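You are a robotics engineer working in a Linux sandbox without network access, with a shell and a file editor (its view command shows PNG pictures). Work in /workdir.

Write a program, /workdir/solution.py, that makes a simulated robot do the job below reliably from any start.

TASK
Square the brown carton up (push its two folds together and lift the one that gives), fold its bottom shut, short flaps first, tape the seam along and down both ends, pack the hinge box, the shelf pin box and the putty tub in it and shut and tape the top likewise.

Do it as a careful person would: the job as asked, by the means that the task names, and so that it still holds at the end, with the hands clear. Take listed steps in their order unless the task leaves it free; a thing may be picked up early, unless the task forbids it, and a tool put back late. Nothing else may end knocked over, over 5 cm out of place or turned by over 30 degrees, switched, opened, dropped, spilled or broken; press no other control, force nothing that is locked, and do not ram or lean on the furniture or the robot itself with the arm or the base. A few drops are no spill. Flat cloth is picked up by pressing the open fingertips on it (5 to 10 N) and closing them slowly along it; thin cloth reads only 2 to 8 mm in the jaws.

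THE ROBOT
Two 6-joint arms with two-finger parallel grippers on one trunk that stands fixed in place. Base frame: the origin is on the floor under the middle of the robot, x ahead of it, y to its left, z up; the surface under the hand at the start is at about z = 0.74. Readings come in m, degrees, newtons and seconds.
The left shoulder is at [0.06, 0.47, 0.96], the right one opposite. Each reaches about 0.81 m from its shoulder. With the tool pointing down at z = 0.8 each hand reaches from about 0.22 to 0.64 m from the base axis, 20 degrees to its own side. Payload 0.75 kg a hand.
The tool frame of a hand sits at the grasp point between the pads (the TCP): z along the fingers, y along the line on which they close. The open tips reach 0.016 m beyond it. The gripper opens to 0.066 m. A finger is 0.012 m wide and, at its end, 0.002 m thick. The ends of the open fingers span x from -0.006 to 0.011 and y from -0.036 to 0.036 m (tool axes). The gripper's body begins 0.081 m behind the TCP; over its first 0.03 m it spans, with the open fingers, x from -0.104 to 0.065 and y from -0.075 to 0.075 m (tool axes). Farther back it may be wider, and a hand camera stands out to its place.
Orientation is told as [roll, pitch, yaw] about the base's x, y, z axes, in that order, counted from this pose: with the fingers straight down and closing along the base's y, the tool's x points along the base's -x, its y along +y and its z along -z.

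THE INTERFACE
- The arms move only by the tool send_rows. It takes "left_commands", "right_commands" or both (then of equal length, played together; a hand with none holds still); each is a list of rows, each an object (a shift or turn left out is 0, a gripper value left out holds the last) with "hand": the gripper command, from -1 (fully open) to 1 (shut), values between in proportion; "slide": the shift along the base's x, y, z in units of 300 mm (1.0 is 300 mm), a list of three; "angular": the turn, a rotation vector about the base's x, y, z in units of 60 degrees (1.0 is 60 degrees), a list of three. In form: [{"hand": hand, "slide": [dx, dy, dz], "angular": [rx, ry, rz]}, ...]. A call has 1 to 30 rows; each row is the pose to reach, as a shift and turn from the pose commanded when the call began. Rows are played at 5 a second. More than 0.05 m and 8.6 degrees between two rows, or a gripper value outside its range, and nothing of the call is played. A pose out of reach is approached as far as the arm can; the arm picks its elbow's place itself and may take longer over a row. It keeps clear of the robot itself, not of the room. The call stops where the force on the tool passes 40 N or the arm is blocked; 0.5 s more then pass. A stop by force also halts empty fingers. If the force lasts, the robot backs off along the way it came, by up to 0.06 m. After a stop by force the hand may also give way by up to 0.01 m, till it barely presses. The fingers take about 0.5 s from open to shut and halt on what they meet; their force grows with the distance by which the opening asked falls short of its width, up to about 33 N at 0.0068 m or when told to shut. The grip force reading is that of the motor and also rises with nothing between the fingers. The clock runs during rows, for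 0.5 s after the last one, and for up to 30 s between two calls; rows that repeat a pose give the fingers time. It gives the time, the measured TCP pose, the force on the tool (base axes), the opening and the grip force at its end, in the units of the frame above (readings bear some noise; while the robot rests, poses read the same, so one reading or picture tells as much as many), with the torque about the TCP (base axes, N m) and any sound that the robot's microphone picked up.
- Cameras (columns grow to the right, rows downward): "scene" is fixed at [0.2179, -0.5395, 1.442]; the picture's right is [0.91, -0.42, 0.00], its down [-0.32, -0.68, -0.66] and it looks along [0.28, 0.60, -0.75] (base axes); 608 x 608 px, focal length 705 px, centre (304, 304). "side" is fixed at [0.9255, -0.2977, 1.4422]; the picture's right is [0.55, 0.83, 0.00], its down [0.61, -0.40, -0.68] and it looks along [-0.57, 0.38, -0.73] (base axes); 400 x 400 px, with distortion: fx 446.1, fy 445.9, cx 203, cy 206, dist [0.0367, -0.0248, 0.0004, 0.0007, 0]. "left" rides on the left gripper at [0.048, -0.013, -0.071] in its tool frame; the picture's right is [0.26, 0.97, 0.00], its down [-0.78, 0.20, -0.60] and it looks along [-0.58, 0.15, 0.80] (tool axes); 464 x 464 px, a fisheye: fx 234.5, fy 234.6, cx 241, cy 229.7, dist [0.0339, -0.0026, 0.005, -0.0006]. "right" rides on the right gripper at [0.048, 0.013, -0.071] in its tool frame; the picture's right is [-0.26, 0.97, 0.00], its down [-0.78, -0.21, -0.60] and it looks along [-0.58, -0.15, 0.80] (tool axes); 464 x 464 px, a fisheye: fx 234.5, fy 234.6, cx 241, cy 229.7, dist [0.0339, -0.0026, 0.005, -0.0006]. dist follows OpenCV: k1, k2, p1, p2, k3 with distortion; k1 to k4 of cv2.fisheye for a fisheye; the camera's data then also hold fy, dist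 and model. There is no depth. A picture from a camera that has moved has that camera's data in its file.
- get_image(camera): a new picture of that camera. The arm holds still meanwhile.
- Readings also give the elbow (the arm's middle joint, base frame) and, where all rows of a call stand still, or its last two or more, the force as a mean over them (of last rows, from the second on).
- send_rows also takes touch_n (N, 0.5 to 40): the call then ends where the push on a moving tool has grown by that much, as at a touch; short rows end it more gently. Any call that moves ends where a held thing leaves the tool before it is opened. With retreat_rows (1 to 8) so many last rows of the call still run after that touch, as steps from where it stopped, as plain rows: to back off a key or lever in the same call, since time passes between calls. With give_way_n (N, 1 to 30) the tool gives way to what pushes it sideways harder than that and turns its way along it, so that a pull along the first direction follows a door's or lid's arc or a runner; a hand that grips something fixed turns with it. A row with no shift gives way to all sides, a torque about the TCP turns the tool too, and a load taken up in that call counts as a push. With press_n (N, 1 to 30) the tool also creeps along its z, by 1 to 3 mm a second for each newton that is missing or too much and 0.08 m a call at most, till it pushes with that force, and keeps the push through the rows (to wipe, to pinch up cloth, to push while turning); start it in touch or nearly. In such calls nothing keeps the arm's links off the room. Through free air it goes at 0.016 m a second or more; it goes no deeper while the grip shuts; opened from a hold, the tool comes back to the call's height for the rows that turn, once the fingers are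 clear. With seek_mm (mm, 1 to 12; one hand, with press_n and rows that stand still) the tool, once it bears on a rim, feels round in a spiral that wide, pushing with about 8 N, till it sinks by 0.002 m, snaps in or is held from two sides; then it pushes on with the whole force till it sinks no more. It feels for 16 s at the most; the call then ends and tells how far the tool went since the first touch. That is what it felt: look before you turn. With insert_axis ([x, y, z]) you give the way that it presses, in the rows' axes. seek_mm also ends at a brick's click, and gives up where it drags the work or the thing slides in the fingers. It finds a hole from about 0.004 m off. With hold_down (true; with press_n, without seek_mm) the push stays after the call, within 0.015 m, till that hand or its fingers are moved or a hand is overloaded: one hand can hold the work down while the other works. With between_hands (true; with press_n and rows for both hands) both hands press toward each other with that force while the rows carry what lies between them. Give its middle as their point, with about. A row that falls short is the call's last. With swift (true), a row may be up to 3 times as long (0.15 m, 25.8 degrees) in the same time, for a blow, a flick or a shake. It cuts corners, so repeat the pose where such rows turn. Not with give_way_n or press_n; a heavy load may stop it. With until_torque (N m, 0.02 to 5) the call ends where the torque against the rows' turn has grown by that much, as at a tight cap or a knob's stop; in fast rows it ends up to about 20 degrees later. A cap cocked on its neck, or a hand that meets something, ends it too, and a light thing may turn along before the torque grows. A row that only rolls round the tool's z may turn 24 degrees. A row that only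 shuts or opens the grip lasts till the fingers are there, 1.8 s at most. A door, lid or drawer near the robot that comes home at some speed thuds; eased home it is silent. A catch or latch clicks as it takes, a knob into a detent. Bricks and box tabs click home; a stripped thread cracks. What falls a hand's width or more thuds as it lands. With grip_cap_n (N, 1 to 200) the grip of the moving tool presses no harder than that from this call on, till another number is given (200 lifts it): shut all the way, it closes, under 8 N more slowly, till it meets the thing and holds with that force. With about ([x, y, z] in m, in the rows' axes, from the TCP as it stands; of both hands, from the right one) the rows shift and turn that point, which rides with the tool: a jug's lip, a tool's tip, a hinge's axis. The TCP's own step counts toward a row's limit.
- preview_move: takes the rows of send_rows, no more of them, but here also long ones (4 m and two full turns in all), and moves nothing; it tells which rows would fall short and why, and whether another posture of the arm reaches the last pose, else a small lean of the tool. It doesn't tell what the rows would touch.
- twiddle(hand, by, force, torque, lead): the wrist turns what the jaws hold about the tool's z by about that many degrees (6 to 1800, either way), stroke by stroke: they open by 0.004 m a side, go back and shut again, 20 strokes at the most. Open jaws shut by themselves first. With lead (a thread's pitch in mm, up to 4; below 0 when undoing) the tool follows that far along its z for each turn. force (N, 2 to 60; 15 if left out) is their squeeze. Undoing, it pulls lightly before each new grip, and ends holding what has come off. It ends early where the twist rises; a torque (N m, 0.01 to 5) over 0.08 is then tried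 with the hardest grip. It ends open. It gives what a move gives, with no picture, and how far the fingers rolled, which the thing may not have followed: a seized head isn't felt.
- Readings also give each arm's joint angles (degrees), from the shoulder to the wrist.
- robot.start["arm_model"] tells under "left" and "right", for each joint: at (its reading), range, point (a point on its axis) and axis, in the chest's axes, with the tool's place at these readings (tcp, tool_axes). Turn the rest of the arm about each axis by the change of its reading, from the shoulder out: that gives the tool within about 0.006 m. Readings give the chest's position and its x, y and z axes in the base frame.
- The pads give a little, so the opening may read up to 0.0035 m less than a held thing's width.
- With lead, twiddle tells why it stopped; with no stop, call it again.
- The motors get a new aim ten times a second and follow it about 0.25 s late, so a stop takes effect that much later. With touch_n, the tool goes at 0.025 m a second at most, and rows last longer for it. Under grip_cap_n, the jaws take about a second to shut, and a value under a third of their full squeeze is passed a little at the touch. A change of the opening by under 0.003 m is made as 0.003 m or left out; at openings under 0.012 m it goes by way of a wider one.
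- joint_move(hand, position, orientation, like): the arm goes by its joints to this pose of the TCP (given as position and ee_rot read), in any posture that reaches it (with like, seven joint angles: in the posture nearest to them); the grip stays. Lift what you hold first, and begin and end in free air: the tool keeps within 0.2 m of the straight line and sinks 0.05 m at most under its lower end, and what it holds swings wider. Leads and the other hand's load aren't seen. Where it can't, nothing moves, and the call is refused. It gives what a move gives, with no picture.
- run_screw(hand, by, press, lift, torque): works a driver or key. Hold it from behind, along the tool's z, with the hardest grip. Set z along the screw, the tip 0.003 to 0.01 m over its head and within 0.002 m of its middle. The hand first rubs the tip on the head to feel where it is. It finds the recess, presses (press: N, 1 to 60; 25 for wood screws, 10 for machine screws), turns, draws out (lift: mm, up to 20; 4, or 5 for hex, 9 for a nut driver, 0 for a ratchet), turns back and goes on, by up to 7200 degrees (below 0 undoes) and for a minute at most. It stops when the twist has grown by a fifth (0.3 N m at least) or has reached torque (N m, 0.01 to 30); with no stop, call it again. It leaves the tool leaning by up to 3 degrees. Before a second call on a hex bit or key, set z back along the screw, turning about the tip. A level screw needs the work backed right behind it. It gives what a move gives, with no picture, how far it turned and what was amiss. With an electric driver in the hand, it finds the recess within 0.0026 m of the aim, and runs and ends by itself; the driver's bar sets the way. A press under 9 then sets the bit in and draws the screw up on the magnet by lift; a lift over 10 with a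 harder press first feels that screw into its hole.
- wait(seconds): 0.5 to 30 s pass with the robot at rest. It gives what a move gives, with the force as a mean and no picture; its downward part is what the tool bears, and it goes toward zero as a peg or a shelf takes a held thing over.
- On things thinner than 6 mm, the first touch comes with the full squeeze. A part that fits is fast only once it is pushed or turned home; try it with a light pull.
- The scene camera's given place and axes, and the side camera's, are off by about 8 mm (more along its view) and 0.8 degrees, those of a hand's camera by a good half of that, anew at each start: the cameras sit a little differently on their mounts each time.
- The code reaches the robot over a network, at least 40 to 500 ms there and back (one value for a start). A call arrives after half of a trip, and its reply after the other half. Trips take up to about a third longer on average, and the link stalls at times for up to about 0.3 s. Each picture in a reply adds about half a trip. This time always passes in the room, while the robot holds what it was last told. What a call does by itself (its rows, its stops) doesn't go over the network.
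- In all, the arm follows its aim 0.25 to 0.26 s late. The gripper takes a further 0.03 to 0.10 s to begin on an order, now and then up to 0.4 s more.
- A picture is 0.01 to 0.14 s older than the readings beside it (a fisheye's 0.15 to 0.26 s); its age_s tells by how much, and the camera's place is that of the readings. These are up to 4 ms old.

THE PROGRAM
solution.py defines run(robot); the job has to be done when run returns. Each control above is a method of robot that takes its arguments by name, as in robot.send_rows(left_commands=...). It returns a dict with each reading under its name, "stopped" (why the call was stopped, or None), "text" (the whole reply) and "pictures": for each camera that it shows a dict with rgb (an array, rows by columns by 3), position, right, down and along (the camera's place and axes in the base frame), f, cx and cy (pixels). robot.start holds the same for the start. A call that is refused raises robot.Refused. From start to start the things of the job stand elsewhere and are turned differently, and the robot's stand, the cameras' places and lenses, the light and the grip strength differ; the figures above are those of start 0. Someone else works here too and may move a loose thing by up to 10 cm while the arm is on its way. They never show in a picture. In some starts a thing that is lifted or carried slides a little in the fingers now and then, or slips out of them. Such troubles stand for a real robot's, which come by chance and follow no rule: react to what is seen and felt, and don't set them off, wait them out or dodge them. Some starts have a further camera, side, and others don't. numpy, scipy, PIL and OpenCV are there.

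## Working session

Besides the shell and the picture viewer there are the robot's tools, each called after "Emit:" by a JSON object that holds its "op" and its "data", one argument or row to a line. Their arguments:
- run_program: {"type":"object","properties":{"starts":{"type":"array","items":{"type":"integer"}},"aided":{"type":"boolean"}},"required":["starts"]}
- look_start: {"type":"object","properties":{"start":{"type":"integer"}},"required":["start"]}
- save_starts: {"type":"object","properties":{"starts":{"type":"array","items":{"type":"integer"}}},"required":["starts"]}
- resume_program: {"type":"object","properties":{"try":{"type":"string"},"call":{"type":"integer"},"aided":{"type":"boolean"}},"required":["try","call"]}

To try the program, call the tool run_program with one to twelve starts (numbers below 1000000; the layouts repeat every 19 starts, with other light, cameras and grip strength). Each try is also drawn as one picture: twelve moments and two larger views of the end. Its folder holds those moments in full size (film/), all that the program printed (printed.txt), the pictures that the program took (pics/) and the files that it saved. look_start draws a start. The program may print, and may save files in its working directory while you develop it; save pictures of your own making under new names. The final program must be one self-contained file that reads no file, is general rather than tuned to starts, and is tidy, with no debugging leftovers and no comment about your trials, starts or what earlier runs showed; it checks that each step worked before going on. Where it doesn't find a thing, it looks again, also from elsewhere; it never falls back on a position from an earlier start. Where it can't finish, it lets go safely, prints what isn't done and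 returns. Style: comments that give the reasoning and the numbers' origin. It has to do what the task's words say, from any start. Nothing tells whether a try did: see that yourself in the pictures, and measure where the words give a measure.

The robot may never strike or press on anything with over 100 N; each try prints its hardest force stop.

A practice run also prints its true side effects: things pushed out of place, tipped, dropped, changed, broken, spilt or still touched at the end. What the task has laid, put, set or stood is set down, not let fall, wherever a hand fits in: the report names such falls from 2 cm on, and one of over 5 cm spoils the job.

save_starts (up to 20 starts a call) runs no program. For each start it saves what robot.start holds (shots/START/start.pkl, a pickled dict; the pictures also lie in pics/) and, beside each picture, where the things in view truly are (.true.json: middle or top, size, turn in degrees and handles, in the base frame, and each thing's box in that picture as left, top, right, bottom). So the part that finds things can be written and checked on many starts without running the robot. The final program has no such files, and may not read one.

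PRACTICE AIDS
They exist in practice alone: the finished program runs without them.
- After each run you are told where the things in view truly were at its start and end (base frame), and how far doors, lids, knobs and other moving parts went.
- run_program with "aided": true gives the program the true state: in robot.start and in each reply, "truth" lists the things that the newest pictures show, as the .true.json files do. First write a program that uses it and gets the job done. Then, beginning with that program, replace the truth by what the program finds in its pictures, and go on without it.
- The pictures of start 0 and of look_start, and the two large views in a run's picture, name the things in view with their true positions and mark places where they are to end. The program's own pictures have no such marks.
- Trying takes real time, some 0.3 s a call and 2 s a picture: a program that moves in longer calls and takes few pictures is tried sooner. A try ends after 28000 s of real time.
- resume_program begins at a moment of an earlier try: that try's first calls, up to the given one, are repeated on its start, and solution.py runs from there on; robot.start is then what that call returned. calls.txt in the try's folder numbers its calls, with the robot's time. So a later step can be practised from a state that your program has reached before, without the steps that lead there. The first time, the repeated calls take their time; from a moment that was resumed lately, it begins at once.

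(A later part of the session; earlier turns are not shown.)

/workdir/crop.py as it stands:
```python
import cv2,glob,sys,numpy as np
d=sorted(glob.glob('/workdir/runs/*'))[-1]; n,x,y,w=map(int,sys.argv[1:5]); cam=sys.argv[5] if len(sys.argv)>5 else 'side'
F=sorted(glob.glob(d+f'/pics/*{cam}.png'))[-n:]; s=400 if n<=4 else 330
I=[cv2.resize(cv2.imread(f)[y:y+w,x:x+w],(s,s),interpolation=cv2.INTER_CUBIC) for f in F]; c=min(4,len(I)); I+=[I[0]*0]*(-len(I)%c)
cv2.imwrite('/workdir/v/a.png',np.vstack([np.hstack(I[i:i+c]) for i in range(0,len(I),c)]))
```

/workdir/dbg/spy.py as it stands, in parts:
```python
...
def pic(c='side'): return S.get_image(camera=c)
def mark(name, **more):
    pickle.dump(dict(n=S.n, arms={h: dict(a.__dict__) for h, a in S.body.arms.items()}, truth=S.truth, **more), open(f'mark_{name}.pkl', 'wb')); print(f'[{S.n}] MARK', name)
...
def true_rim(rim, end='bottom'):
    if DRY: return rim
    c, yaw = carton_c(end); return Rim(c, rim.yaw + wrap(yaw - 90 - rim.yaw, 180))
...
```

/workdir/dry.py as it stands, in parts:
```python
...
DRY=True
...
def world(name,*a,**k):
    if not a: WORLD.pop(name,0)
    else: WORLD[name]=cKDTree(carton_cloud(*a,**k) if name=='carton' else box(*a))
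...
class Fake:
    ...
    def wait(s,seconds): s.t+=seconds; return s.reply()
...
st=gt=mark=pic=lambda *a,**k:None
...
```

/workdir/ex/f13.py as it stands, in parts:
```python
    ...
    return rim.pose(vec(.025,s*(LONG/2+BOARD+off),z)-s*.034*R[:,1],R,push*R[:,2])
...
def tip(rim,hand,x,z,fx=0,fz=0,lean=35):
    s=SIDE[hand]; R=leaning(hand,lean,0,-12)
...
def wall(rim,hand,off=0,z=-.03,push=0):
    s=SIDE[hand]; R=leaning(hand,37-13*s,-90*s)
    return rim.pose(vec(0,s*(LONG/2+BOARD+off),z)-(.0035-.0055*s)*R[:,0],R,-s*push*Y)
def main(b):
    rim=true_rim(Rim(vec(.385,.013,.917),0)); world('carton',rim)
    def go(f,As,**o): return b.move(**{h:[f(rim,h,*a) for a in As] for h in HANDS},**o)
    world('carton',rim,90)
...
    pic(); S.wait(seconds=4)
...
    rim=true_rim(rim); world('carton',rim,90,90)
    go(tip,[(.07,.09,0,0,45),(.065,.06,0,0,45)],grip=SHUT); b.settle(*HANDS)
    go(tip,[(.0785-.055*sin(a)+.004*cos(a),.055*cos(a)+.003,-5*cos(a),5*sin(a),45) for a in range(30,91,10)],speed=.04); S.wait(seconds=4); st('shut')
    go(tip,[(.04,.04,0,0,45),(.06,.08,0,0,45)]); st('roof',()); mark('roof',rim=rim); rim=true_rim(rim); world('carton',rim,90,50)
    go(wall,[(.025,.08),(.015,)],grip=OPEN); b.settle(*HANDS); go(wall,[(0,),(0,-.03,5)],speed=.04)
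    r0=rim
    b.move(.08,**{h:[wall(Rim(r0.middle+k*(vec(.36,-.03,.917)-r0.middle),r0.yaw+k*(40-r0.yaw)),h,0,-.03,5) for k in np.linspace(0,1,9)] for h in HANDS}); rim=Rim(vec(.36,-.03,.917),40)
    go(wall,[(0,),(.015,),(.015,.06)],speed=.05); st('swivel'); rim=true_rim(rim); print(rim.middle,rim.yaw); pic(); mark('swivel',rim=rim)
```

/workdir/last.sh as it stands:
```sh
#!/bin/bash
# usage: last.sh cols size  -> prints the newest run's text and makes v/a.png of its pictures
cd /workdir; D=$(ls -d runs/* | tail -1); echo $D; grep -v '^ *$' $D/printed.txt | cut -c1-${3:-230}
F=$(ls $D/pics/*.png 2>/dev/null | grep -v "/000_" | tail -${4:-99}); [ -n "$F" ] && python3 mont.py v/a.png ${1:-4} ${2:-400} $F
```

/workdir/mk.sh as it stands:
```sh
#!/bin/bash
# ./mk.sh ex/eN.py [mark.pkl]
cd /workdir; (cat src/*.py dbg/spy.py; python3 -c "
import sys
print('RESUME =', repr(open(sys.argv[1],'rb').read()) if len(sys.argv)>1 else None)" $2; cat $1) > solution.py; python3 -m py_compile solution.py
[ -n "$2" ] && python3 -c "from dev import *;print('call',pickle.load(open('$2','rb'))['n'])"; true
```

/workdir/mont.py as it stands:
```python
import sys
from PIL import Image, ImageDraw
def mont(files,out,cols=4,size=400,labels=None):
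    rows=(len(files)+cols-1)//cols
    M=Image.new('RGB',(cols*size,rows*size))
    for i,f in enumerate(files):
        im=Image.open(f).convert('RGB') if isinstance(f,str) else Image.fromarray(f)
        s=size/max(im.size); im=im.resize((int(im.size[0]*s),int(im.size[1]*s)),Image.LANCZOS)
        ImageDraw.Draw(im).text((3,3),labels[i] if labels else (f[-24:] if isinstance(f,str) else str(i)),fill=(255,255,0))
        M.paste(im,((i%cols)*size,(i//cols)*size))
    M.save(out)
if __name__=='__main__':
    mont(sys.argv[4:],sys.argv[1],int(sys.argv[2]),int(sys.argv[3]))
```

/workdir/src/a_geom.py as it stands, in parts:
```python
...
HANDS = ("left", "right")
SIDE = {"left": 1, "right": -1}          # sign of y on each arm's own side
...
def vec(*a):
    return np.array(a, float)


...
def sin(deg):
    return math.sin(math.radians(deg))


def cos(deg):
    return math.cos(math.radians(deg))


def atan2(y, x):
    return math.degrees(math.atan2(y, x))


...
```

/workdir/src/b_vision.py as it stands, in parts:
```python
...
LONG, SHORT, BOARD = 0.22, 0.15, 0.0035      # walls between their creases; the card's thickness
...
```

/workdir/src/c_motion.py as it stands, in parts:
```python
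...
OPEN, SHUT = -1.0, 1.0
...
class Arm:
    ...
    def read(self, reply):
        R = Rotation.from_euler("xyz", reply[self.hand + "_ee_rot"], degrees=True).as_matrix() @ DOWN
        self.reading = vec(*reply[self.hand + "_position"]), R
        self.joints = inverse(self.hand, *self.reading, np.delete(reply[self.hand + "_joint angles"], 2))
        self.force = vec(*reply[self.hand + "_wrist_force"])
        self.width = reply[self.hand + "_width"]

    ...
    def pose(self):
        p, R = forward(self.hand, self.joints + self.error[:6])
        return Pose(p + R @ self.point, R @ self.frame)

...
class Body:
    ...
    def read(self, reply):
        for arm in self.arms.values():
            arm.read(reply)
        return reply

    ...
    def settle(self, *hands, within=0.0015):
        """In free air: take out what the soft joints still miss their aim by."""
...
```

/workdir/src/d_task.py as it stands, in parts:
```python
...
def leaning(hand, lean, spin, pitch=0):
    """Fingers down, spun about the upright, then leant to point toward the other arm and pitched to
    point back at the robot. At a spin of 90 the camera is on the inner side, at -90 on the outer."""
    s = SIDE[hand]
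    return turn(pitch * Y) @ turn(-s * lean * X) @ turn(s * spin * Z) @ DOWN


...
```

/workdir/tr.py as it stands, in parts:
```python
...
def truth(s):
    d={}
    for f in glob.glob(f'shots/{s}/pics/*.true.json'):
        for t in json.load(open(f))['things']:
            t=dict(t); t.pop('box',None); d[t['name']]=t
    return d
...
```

```bash
cd /workdir; ./last.sh 2 464 200 2; python3 crop.py 4 50 50 230
```

```text
runs/042_start0
[92] MARK up
[94] deep L(410 96 907)e(1 4 -3)F(-4 7 2) R(412 -70 909)e(2 -4 -0)F(-4 -6 2) FT=5 W=89 carton(467 11 866) y90.0 t90
[95] rest  LB=54 RB=55 W=89 carton(462 10 866) y90.0 t90
[95] MARK short
[101] pressed L(452 89 933)e(10 9 -2)F(10 -2 6) R(322 -52 933)e(-12 3 -4)F(-8 -4 11) BB=3 LB=107 RB=102 BT=2 W=87 carton(461 23 866) y97.0 t90
[103] (0.055, 0.0525) L(448 89 930)e(9 7 -1)F(8 -2 6) R(327 -54 929)e(-10 3 -5)F(-5 0 7) BB=8 LB=107 RB=98 W=87 carton(462 23 866) y98.0 t90
[104] (0.044, 0.0439) L(443 91 926)e(7 6 -2)F(9 -4 6) R(326 -56 927)e(-14 5 -4)F(-4 3 10) BB=10 FB=4 LB=104 RB=101 BT=2 W=87 carton(461 24 866) y99.0 t90
[105] (0.033, 0.0366) L(444 95 924)e(11 7 0)F(11 -5 7) R(326 -56 924)e(-17 7 -3)F(-6 4 10) BB=10 FB=9 LB=103 RB=99 W=88 carton(463 27 866) y99.0 t90
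[106] (0.022, 0.0302) L(446 102 923)e(17 11 2)F(11 -4 7) R(325 -58 921)e(-21 9 -2)F(-9 -4 14) BB=12 FB=12 LB=105 RB=98 W=92 carton(464 32 866) y98.0 t90
[107] (0.012, 0.0273) L(447 105 922)e(20 11 4)F(17 -8 7) R(324 -57 921)e(-25 12 0)F(-10 -3 15) BB=12 FB=13 LB=104 RB=98 W=92 carton(463 34 866) y97.0 t90
[111] out L(438 158 949)e(1 -0 -3)F(6 -2 -1) R(340 -134 954)e(1 -0 -1)F(4 3 -2) LB=61 RB=58 W=92 carton(458 56 866) y102.0 t90
[112] MARK caught
[117] STOP stopped in row 14 (left hand): the force on the tool passed its limit at 49 N (the readings are from after the stop); the commanded pose is now the measured one
[118] shut L(428 51 978)e(0 0 0)F(2 2 30) R(366 22 923)e(0 0 0)F(4 3 0) FB=2 LB=71 RB=58 FT=-17 W=88 carton(408 17 864) y99.0 t89
[119] roof  LB=61 RB=58 FT=-8 W=88 carton(410 21 866) y100.0 t90
[119] MARK roof
[127] swivel L(276 72 985)e(-0 2 9)F(-0 -0 -4) R(449 -134 979)e(3 -1 9)F(2 1 -3) LB=61 RB=58 FT=-8 W=88 carton(443 34 866) y132.0 t90
[ 0.384 -0.015  0.917] 42.15786211634435
[128] MARK swivel
```

View /workdir/v/a.png

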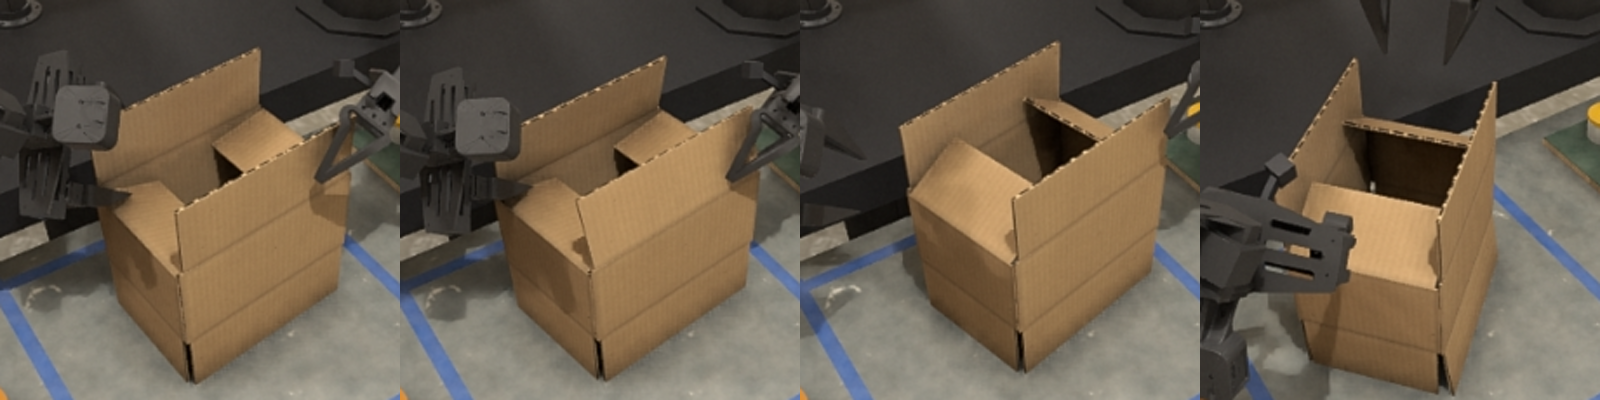

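```bash
cd /workdir
python3 - <<'E'
s=open('/workdir/ex/f13.py').read()
i=s.index("def corner"); j=s.index("def tip")
s=s[:i]+'''def corner(rim,hand,a,down=0,out=0,up=0,d=.035):
    s=SIDE[hand]; r=np.interp(a,(0,30),(.04,.06)); L=57
    dx,dz=d+BOARD-r*sin(a),(r*cos(a)+.005)/sin(L); w=min(.066,math.hypot(dx,dz)); R=leaning(hand,L,s*atan2(dx,dz))
    global WID; WID=w
    return rim.pose(vec(s*(SHORT/2-d),s*(.085+out),up-.005)-s*(w/2+.002)*R[:,1]-.0035*R[:,0],R,-down*Z)
'''+s[j:]
i=s.index("    go(at_short,[(40,.06,.08)"); j=s.index("    rim=true_rim(rim); world('carton',rim,90,90)")
s=s[:i]+'''    world('carton',rim,90)
    go(corner,[(-12,0,.075,.05)]); b.settle(*HANDS)
    go(corner,[(-12,0,0,.03),(-12,2),(-12,10)],speed=.05); st('pressed'); pic()
    for a in (0,10,20,30,40,50,60,70):
        corner(rim,'left',a); go(corner,[(a,10)],grip=(.03-WID)/.04); st((a,b.left.width))
        if a==30: pic()
    pic(); S.wait(seconds=4)
    go(corner,[(45,6)],grip=OPEN); go(corner,[(30,0),(30,0,.03,.012),(30,0,.07,.03)],speed=.05); st('out'); pic(); mark('caught',rim=rim)
    if not DRY and S.truth['front bottom flap']['now']<22: return
'''+s[j:]
open('/workdir/ex/f13.py','w').write(s)
E
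./mk.sh ex/f13.py runs/042_start0/mark_short.pkl; python3 dry.py
```

```text
call 95
[ 0.36  -0.03   0.917] 40

time 50 calls 116
```

Emit:
{"op": "resume_program", "data": {
  "try": "042_start0",
  "call": 95,
  "aided": true
}}

```text
start 0: the program ran to its end; ended at 385 s after 35 calls; force stops 3, the hardest at 48 N; side effects: none; picture: runs/043_start0/film.png
truly, at the start (base frame, m): brown carton middle [0.38, -0.095, 0.742], turned 90.0 degrees; hinge box middle [0.45, 0.378, 0.77], turned -94.0 degrees; brown carton inside top [0.425, -0.095, 0.818], turned 90.0 degrees; shelf pin box middle [0.36, 0.38, 0.767], turned -86.0 degrees; putty tub middle [0.275, 0.381, 0.772], turned -91.0 degrees; brown carton front top flap middle [0.291, -0.095, 0.742], turned to 0.0 degrees (shut 90.0, open 0.0); brown carton back top flap middle [0.291, 0.055, 0.751], turned to 0.0 degrees (shut 90.0, open 0.0); brown carton left top flap middle [0.295, -0.13, 0.748], turned to 0.0 degrees (shut 90.0, open 0.0); brown carton back wall middle [0.38, 0.055, 0.751], turned to 178.0 degrees (shut 90.0, open 0.0); brown carton left wall middle [0.38, -0.13, 0.748], turned to 2.0 degrees (shut 90.0, open 0.0); returns board middle [0.365, 0.379, 0.746], turned -91.0 degrees; brown carton right top flap middle [0.295, 0.09, 0.744], turned to -0.0 degrees (shut 90.0, open 0.0); brown carton left bottom flap middle [0.465, -0.13, 0.748], turned to 0.0 degrees (shut 90.0, open 0.0); brown carton front bottom flap middle [0.469, -0.095, 0.742], turned to 0.0 degrees (shut 90.0, open 0.0); brown carton back bottom flap middle [0.469, 0.055, 0.751], turned to 0.0 degrees (shut 90.0, open 0.0); red tape gun middle [0.384, -0.331, 0.769], turned 11.0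 degrees
truly, at the end (base frame, m): brown carton middle [0.482, 0.039, 0.854], turned 89.0 degrees; hinge box middle [0.45, 0.378, 0.77], turned -94.0 degrees; brown carton inside top [0.438, 0.117, 0.853], turned 89.0 degrees; shelf pin box middle [0.36, 0.38, 0.767], turned -86.0 degrees; putty tub middle [0.275, 0.381, 0.772], turned -91.0 degrees; brown carton right bottom flap middle [0.431, 0.117, 0.928], turned to 82.3 degrees (shut 90.0, open 0.0); brown carton front bottom flap middle [0.397, 0.056, 0.854], turned to 23.9 degrees (shut 90.0, open 0.0); brown carton right wall middle [0.483, 0.117, 0.965], turned to 89.6 degrees (shut 90.0, open 0.0); brown carton back bottom flap middle [0.397, 0.181, 0.854], turned to 19.3 degrees (shut 90.0, open 0.0); brown carton front top flap middle [0.571, 0.039, 0.854], turned to 0.4 degrees (shut 90.0, open 0.0); brown carton left bottom flap middle [0.432, 0.116, 0.78], turned to 83.8 degrees (shut 90.0, open 0.0); brown carton back wall middle [0.484, 0.193, 0.853], turned to 90.4 degrees (shut 90.0, open 0.0); brown carton right top flap middle [0.568, 0.116, 0.965], turned to 0.1 degrees (shut 90.0, open 0.0); red tape gun middle [0.384, -0.331, 0.769], turned 11.0 degrees; brown carton left wall middle [0.483, 0.116, 0.742], turned to 89.6 degrees (shut 90.0, open 0.0); carton leaflet middle [0.735, -0.024, 0.873], turned -84.0 degrees
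truly, parts that move: brown carton front top flap turns from 90 (shut) to 0 (open) degrees: 0 at the start, -0.4 to 4.8 on the way, 0.4 at the end; brown carton back top flap turns from 90 (shut) to 0 (open) degrees: 0 at the start, -1.2 to 8 on the way, 2.5 at the end; brown carton left top flap turns from 90 (shut) to 0 (open) degrees: 0 at the start, 0 to 3.5 on the way, 0.7 at the end; brown carton back wall turns from 90 (shut) to 0 (open) degrees: 178 at the start, 88.5 to 178 on the way, 90.4 at the end; brown carton left wall turns from 90 (shut) to 0 (open) degrees: 2 at the start, 2 to 91.5 on the way, 89.6 at the end; brown carton right top flap turns from 90 (shut) to 0 (open) degrees: -0 at the start, -0 to 0.1 on the way, 0.1 at the end; brown carton left bottom flap turns from 90 (shut) to 0 (open) degrees: 0 at the start, 0 to 100.9 on the way, 83.8 at the end; brown carton front bottom flap turns from 90 (shut) to 0 (open) degrees: 0 at the start, -0.1 to 59.6 on the way, 23.9 at the end
```

```bash
cd /workdir; ./last.sh 2 464 200 2; python3 crop.py 4 50 50 230
```

```text
runs/043_start0
[101] pressed L(452 81 936)e(2 -3 4)F(4 -1 18) R(323 -56 938)e(-2 3 2)F(1 4 14) BB=2 LB=101 RB=94 W=88 carton(465 13 866) y90.0 t90
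[103] (0, 0.0621) L(447 81 936)e(-0 -2 2)F(7 -5 9) R(326 -55 939)e(-3 3 1)F(-4 -3 13) BB=8 FB=5 LB=101 RB=94 W=88 carton(464 13 866) y90.0 t90
[104] (10, 0.0621) L(444 80 938)e(1 -0 1)F(7 -5 8) R(329 -54 940)e(-4 2 0)F(-3 -1 10) BB=14 FB=11 LB=100 W=88 carton(464 13 866) y90.0 t90
[105] (20, 0.0623) L(440 80 939)e(2 1 0)F(5 -4 10) R(334 -54 941)e(-4 2 -0)F(-3 -0 11) BB=22 FB=21 LB=100 W=88 carton(464 13 866) y90.0 t90
[106] (30, 0.0624) L(436 80 939)e(3 2 -2)F(7 -4 8) R(339 -53 941)e(-5 2 -1)F(-4 -1 10) BB=33 FB=30 LB=100 BT=2 W=88 carton(463 14 866) y90.0 t90
[108] (40, 0.0582) L(432 82 936)e(4 3 -3)F(9 -4 6) R(340 -52 938)e(-9 5 -2)F(-5 -0 10) BB=42 FB=39 LB=101 RB=99 BT=3 W=89 carton(462 17 866) y90.0 t90
[109] (50, 0.0516) L(429 84 934)e(5 3 -2)F(7 -4 7) R(342 -51 935)e(-12 8 -0)F(-4 2 8) BB=50 FB=48 LB=99 RB=100 BT=3 W=90 carton(461 19 866) y90.0 t90
[110] STOP stopped in row 2 (left hand): the arm was blocked; the commanded pose is now the measured one
[110] (60, 0.0454) L(428 87 933)e(0 0 0)F(-0 1 1) R(343 -52 933)e(0 0 0)F(-1 -1 4) BB=58 FB=49 BT=4 W=91 carton(459 21 866) y90.0 t90
[111] STOP stopped in row 7 (left hand): the arm was blocked; the commanded pose is now the measured one
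[111] (70, 0.0387) L(431 89 937)e(0 0 0)F(1 -1 0) R(334 -48 934)e(0 0 0)F(-1 -2 2) BB=60 FB=52 LB=94 BT=2 W=91 carton(460 18 874) y86.0 t93
[115] out L(431 146 976)e(-1 -1 6)F(7 -3 -2) R(346 -124 980)e(1 1 9)F(4 4 -2) BB=30 FB=30 LB=84 RB=84 W=90 carton(457 92 882) y92.0 t87
[116] MARK caught
[122] STOP stopped in row 13 (left hand): the force on the tool passed its limit at 43 N (the readings are from after the stop); the commanded pose is now the measured one
[123] shut L(441 109 992)e(0 0 0)F(-2 3 -0) R(342 81 965)e(0 0 0)F(-2 -5 3) BB=66 FB=60 LB=89 RB=89 BT=5 W=87 carton(499 60 920) y103.0 t103
[124] roof  BB=37 FB=59 LB=88 RB=87 W=89 carton(490 45 934) y95.0 t103
[124] MARK roof
[126] STOP stopped in row 1 (left hand): the force on the tool passed its limit at 48 N (the readings are from after the stop); the commanded pose is now the measured one
[127] STOP stopped in row 8 (left hand): the force on the tool passed its limit at 40 N (the readings are from after the stop); the commanded pose is now the measured one
[129] swivel L(275 69 983)e(-1 -1 7)F(-0 -1 -4) R(450 -134 975)e(3 -1 4)F(1 1 -4) BB=19 FB=24 LB=84 RB=82 W=90 carton(482 39 854) y89.0 t90
[0.432 0.117 0.853] 0.0
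[130] MARK swivel
```

View /workdir/v/a.png

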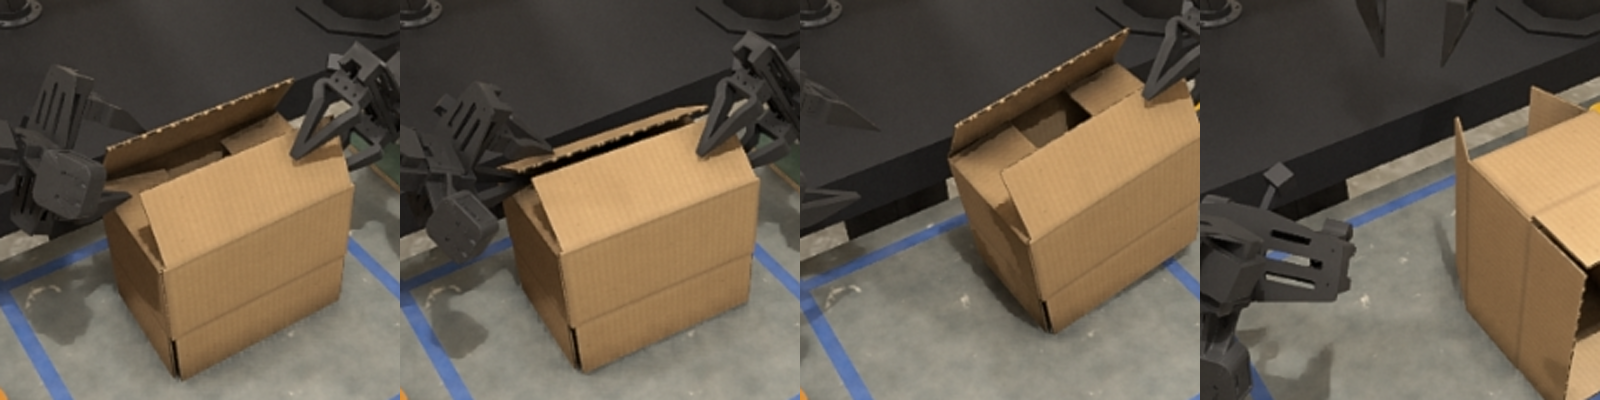

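```bash
cd /workdir && wc -l src/*.py dbg/*.py ex/*.py && cat mk.sh last.sh
```

```text
  112 src/a_geom.py
  176 src/b_vision.py
  149 src/c_motion.py
  115 src/d_task.py
   59 src/e_shut.py
   81 dbg/spy.py
   15 ex/e1.py
   19 ex/e2.py
   19 ex/e3.py
   17 ex/e4.py
    9 ex/e5.py
   34 ex/e6.py
   15 ex/e7.py
   21 ex/f1.py
   25 ex/f10.py
   13 ex/f11.py
   23 ex/f12.py
   34 ex/f13.py
   15 ex/f2.py
   23 ex/f3.py
   21 ex/f4.py
    5 ex/f5.py
    5 ex/f6.py
   17 ex/f7.py
   15 ex/f8.py
   23 ex/f9.py
   34 ex/g.py
 1094 total
#!/bin/bash
# ./mk.sh ex/eN.py [mark.pkl]
cd /workdir; (cat src/*.py dbg/spy.py; python3 -c "
import sys
print('RESUME =', repr(open(sys.argv[1],'rb').read()) if len(sys.argv)>1 else None)" $2; cat $1) > solution.py; python3 -m py_compile solution.py
[ -n "$2" ] && python3 -c "from dev import *;print('call',pickle.load(open('$2','rb'))['n'])"; true
#!/bin/bash
# usage: last.sh cols size  -> prints the newest run's text and makes v/a.png of its pictures
cd /workdir; D=$(ls -d runs/* | tail -1); echo $D; grep -v '^ *$' $D/printed.txt | cut -c1-${3:-230}
F=$(ls $D/pics/*.png 2>/dev/null | grep -v "/000_" | tail -${4:-99}); [ -n "$F" ] && python3 mont.py v/a.png ${1:-4} ${2:-400} $F
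```

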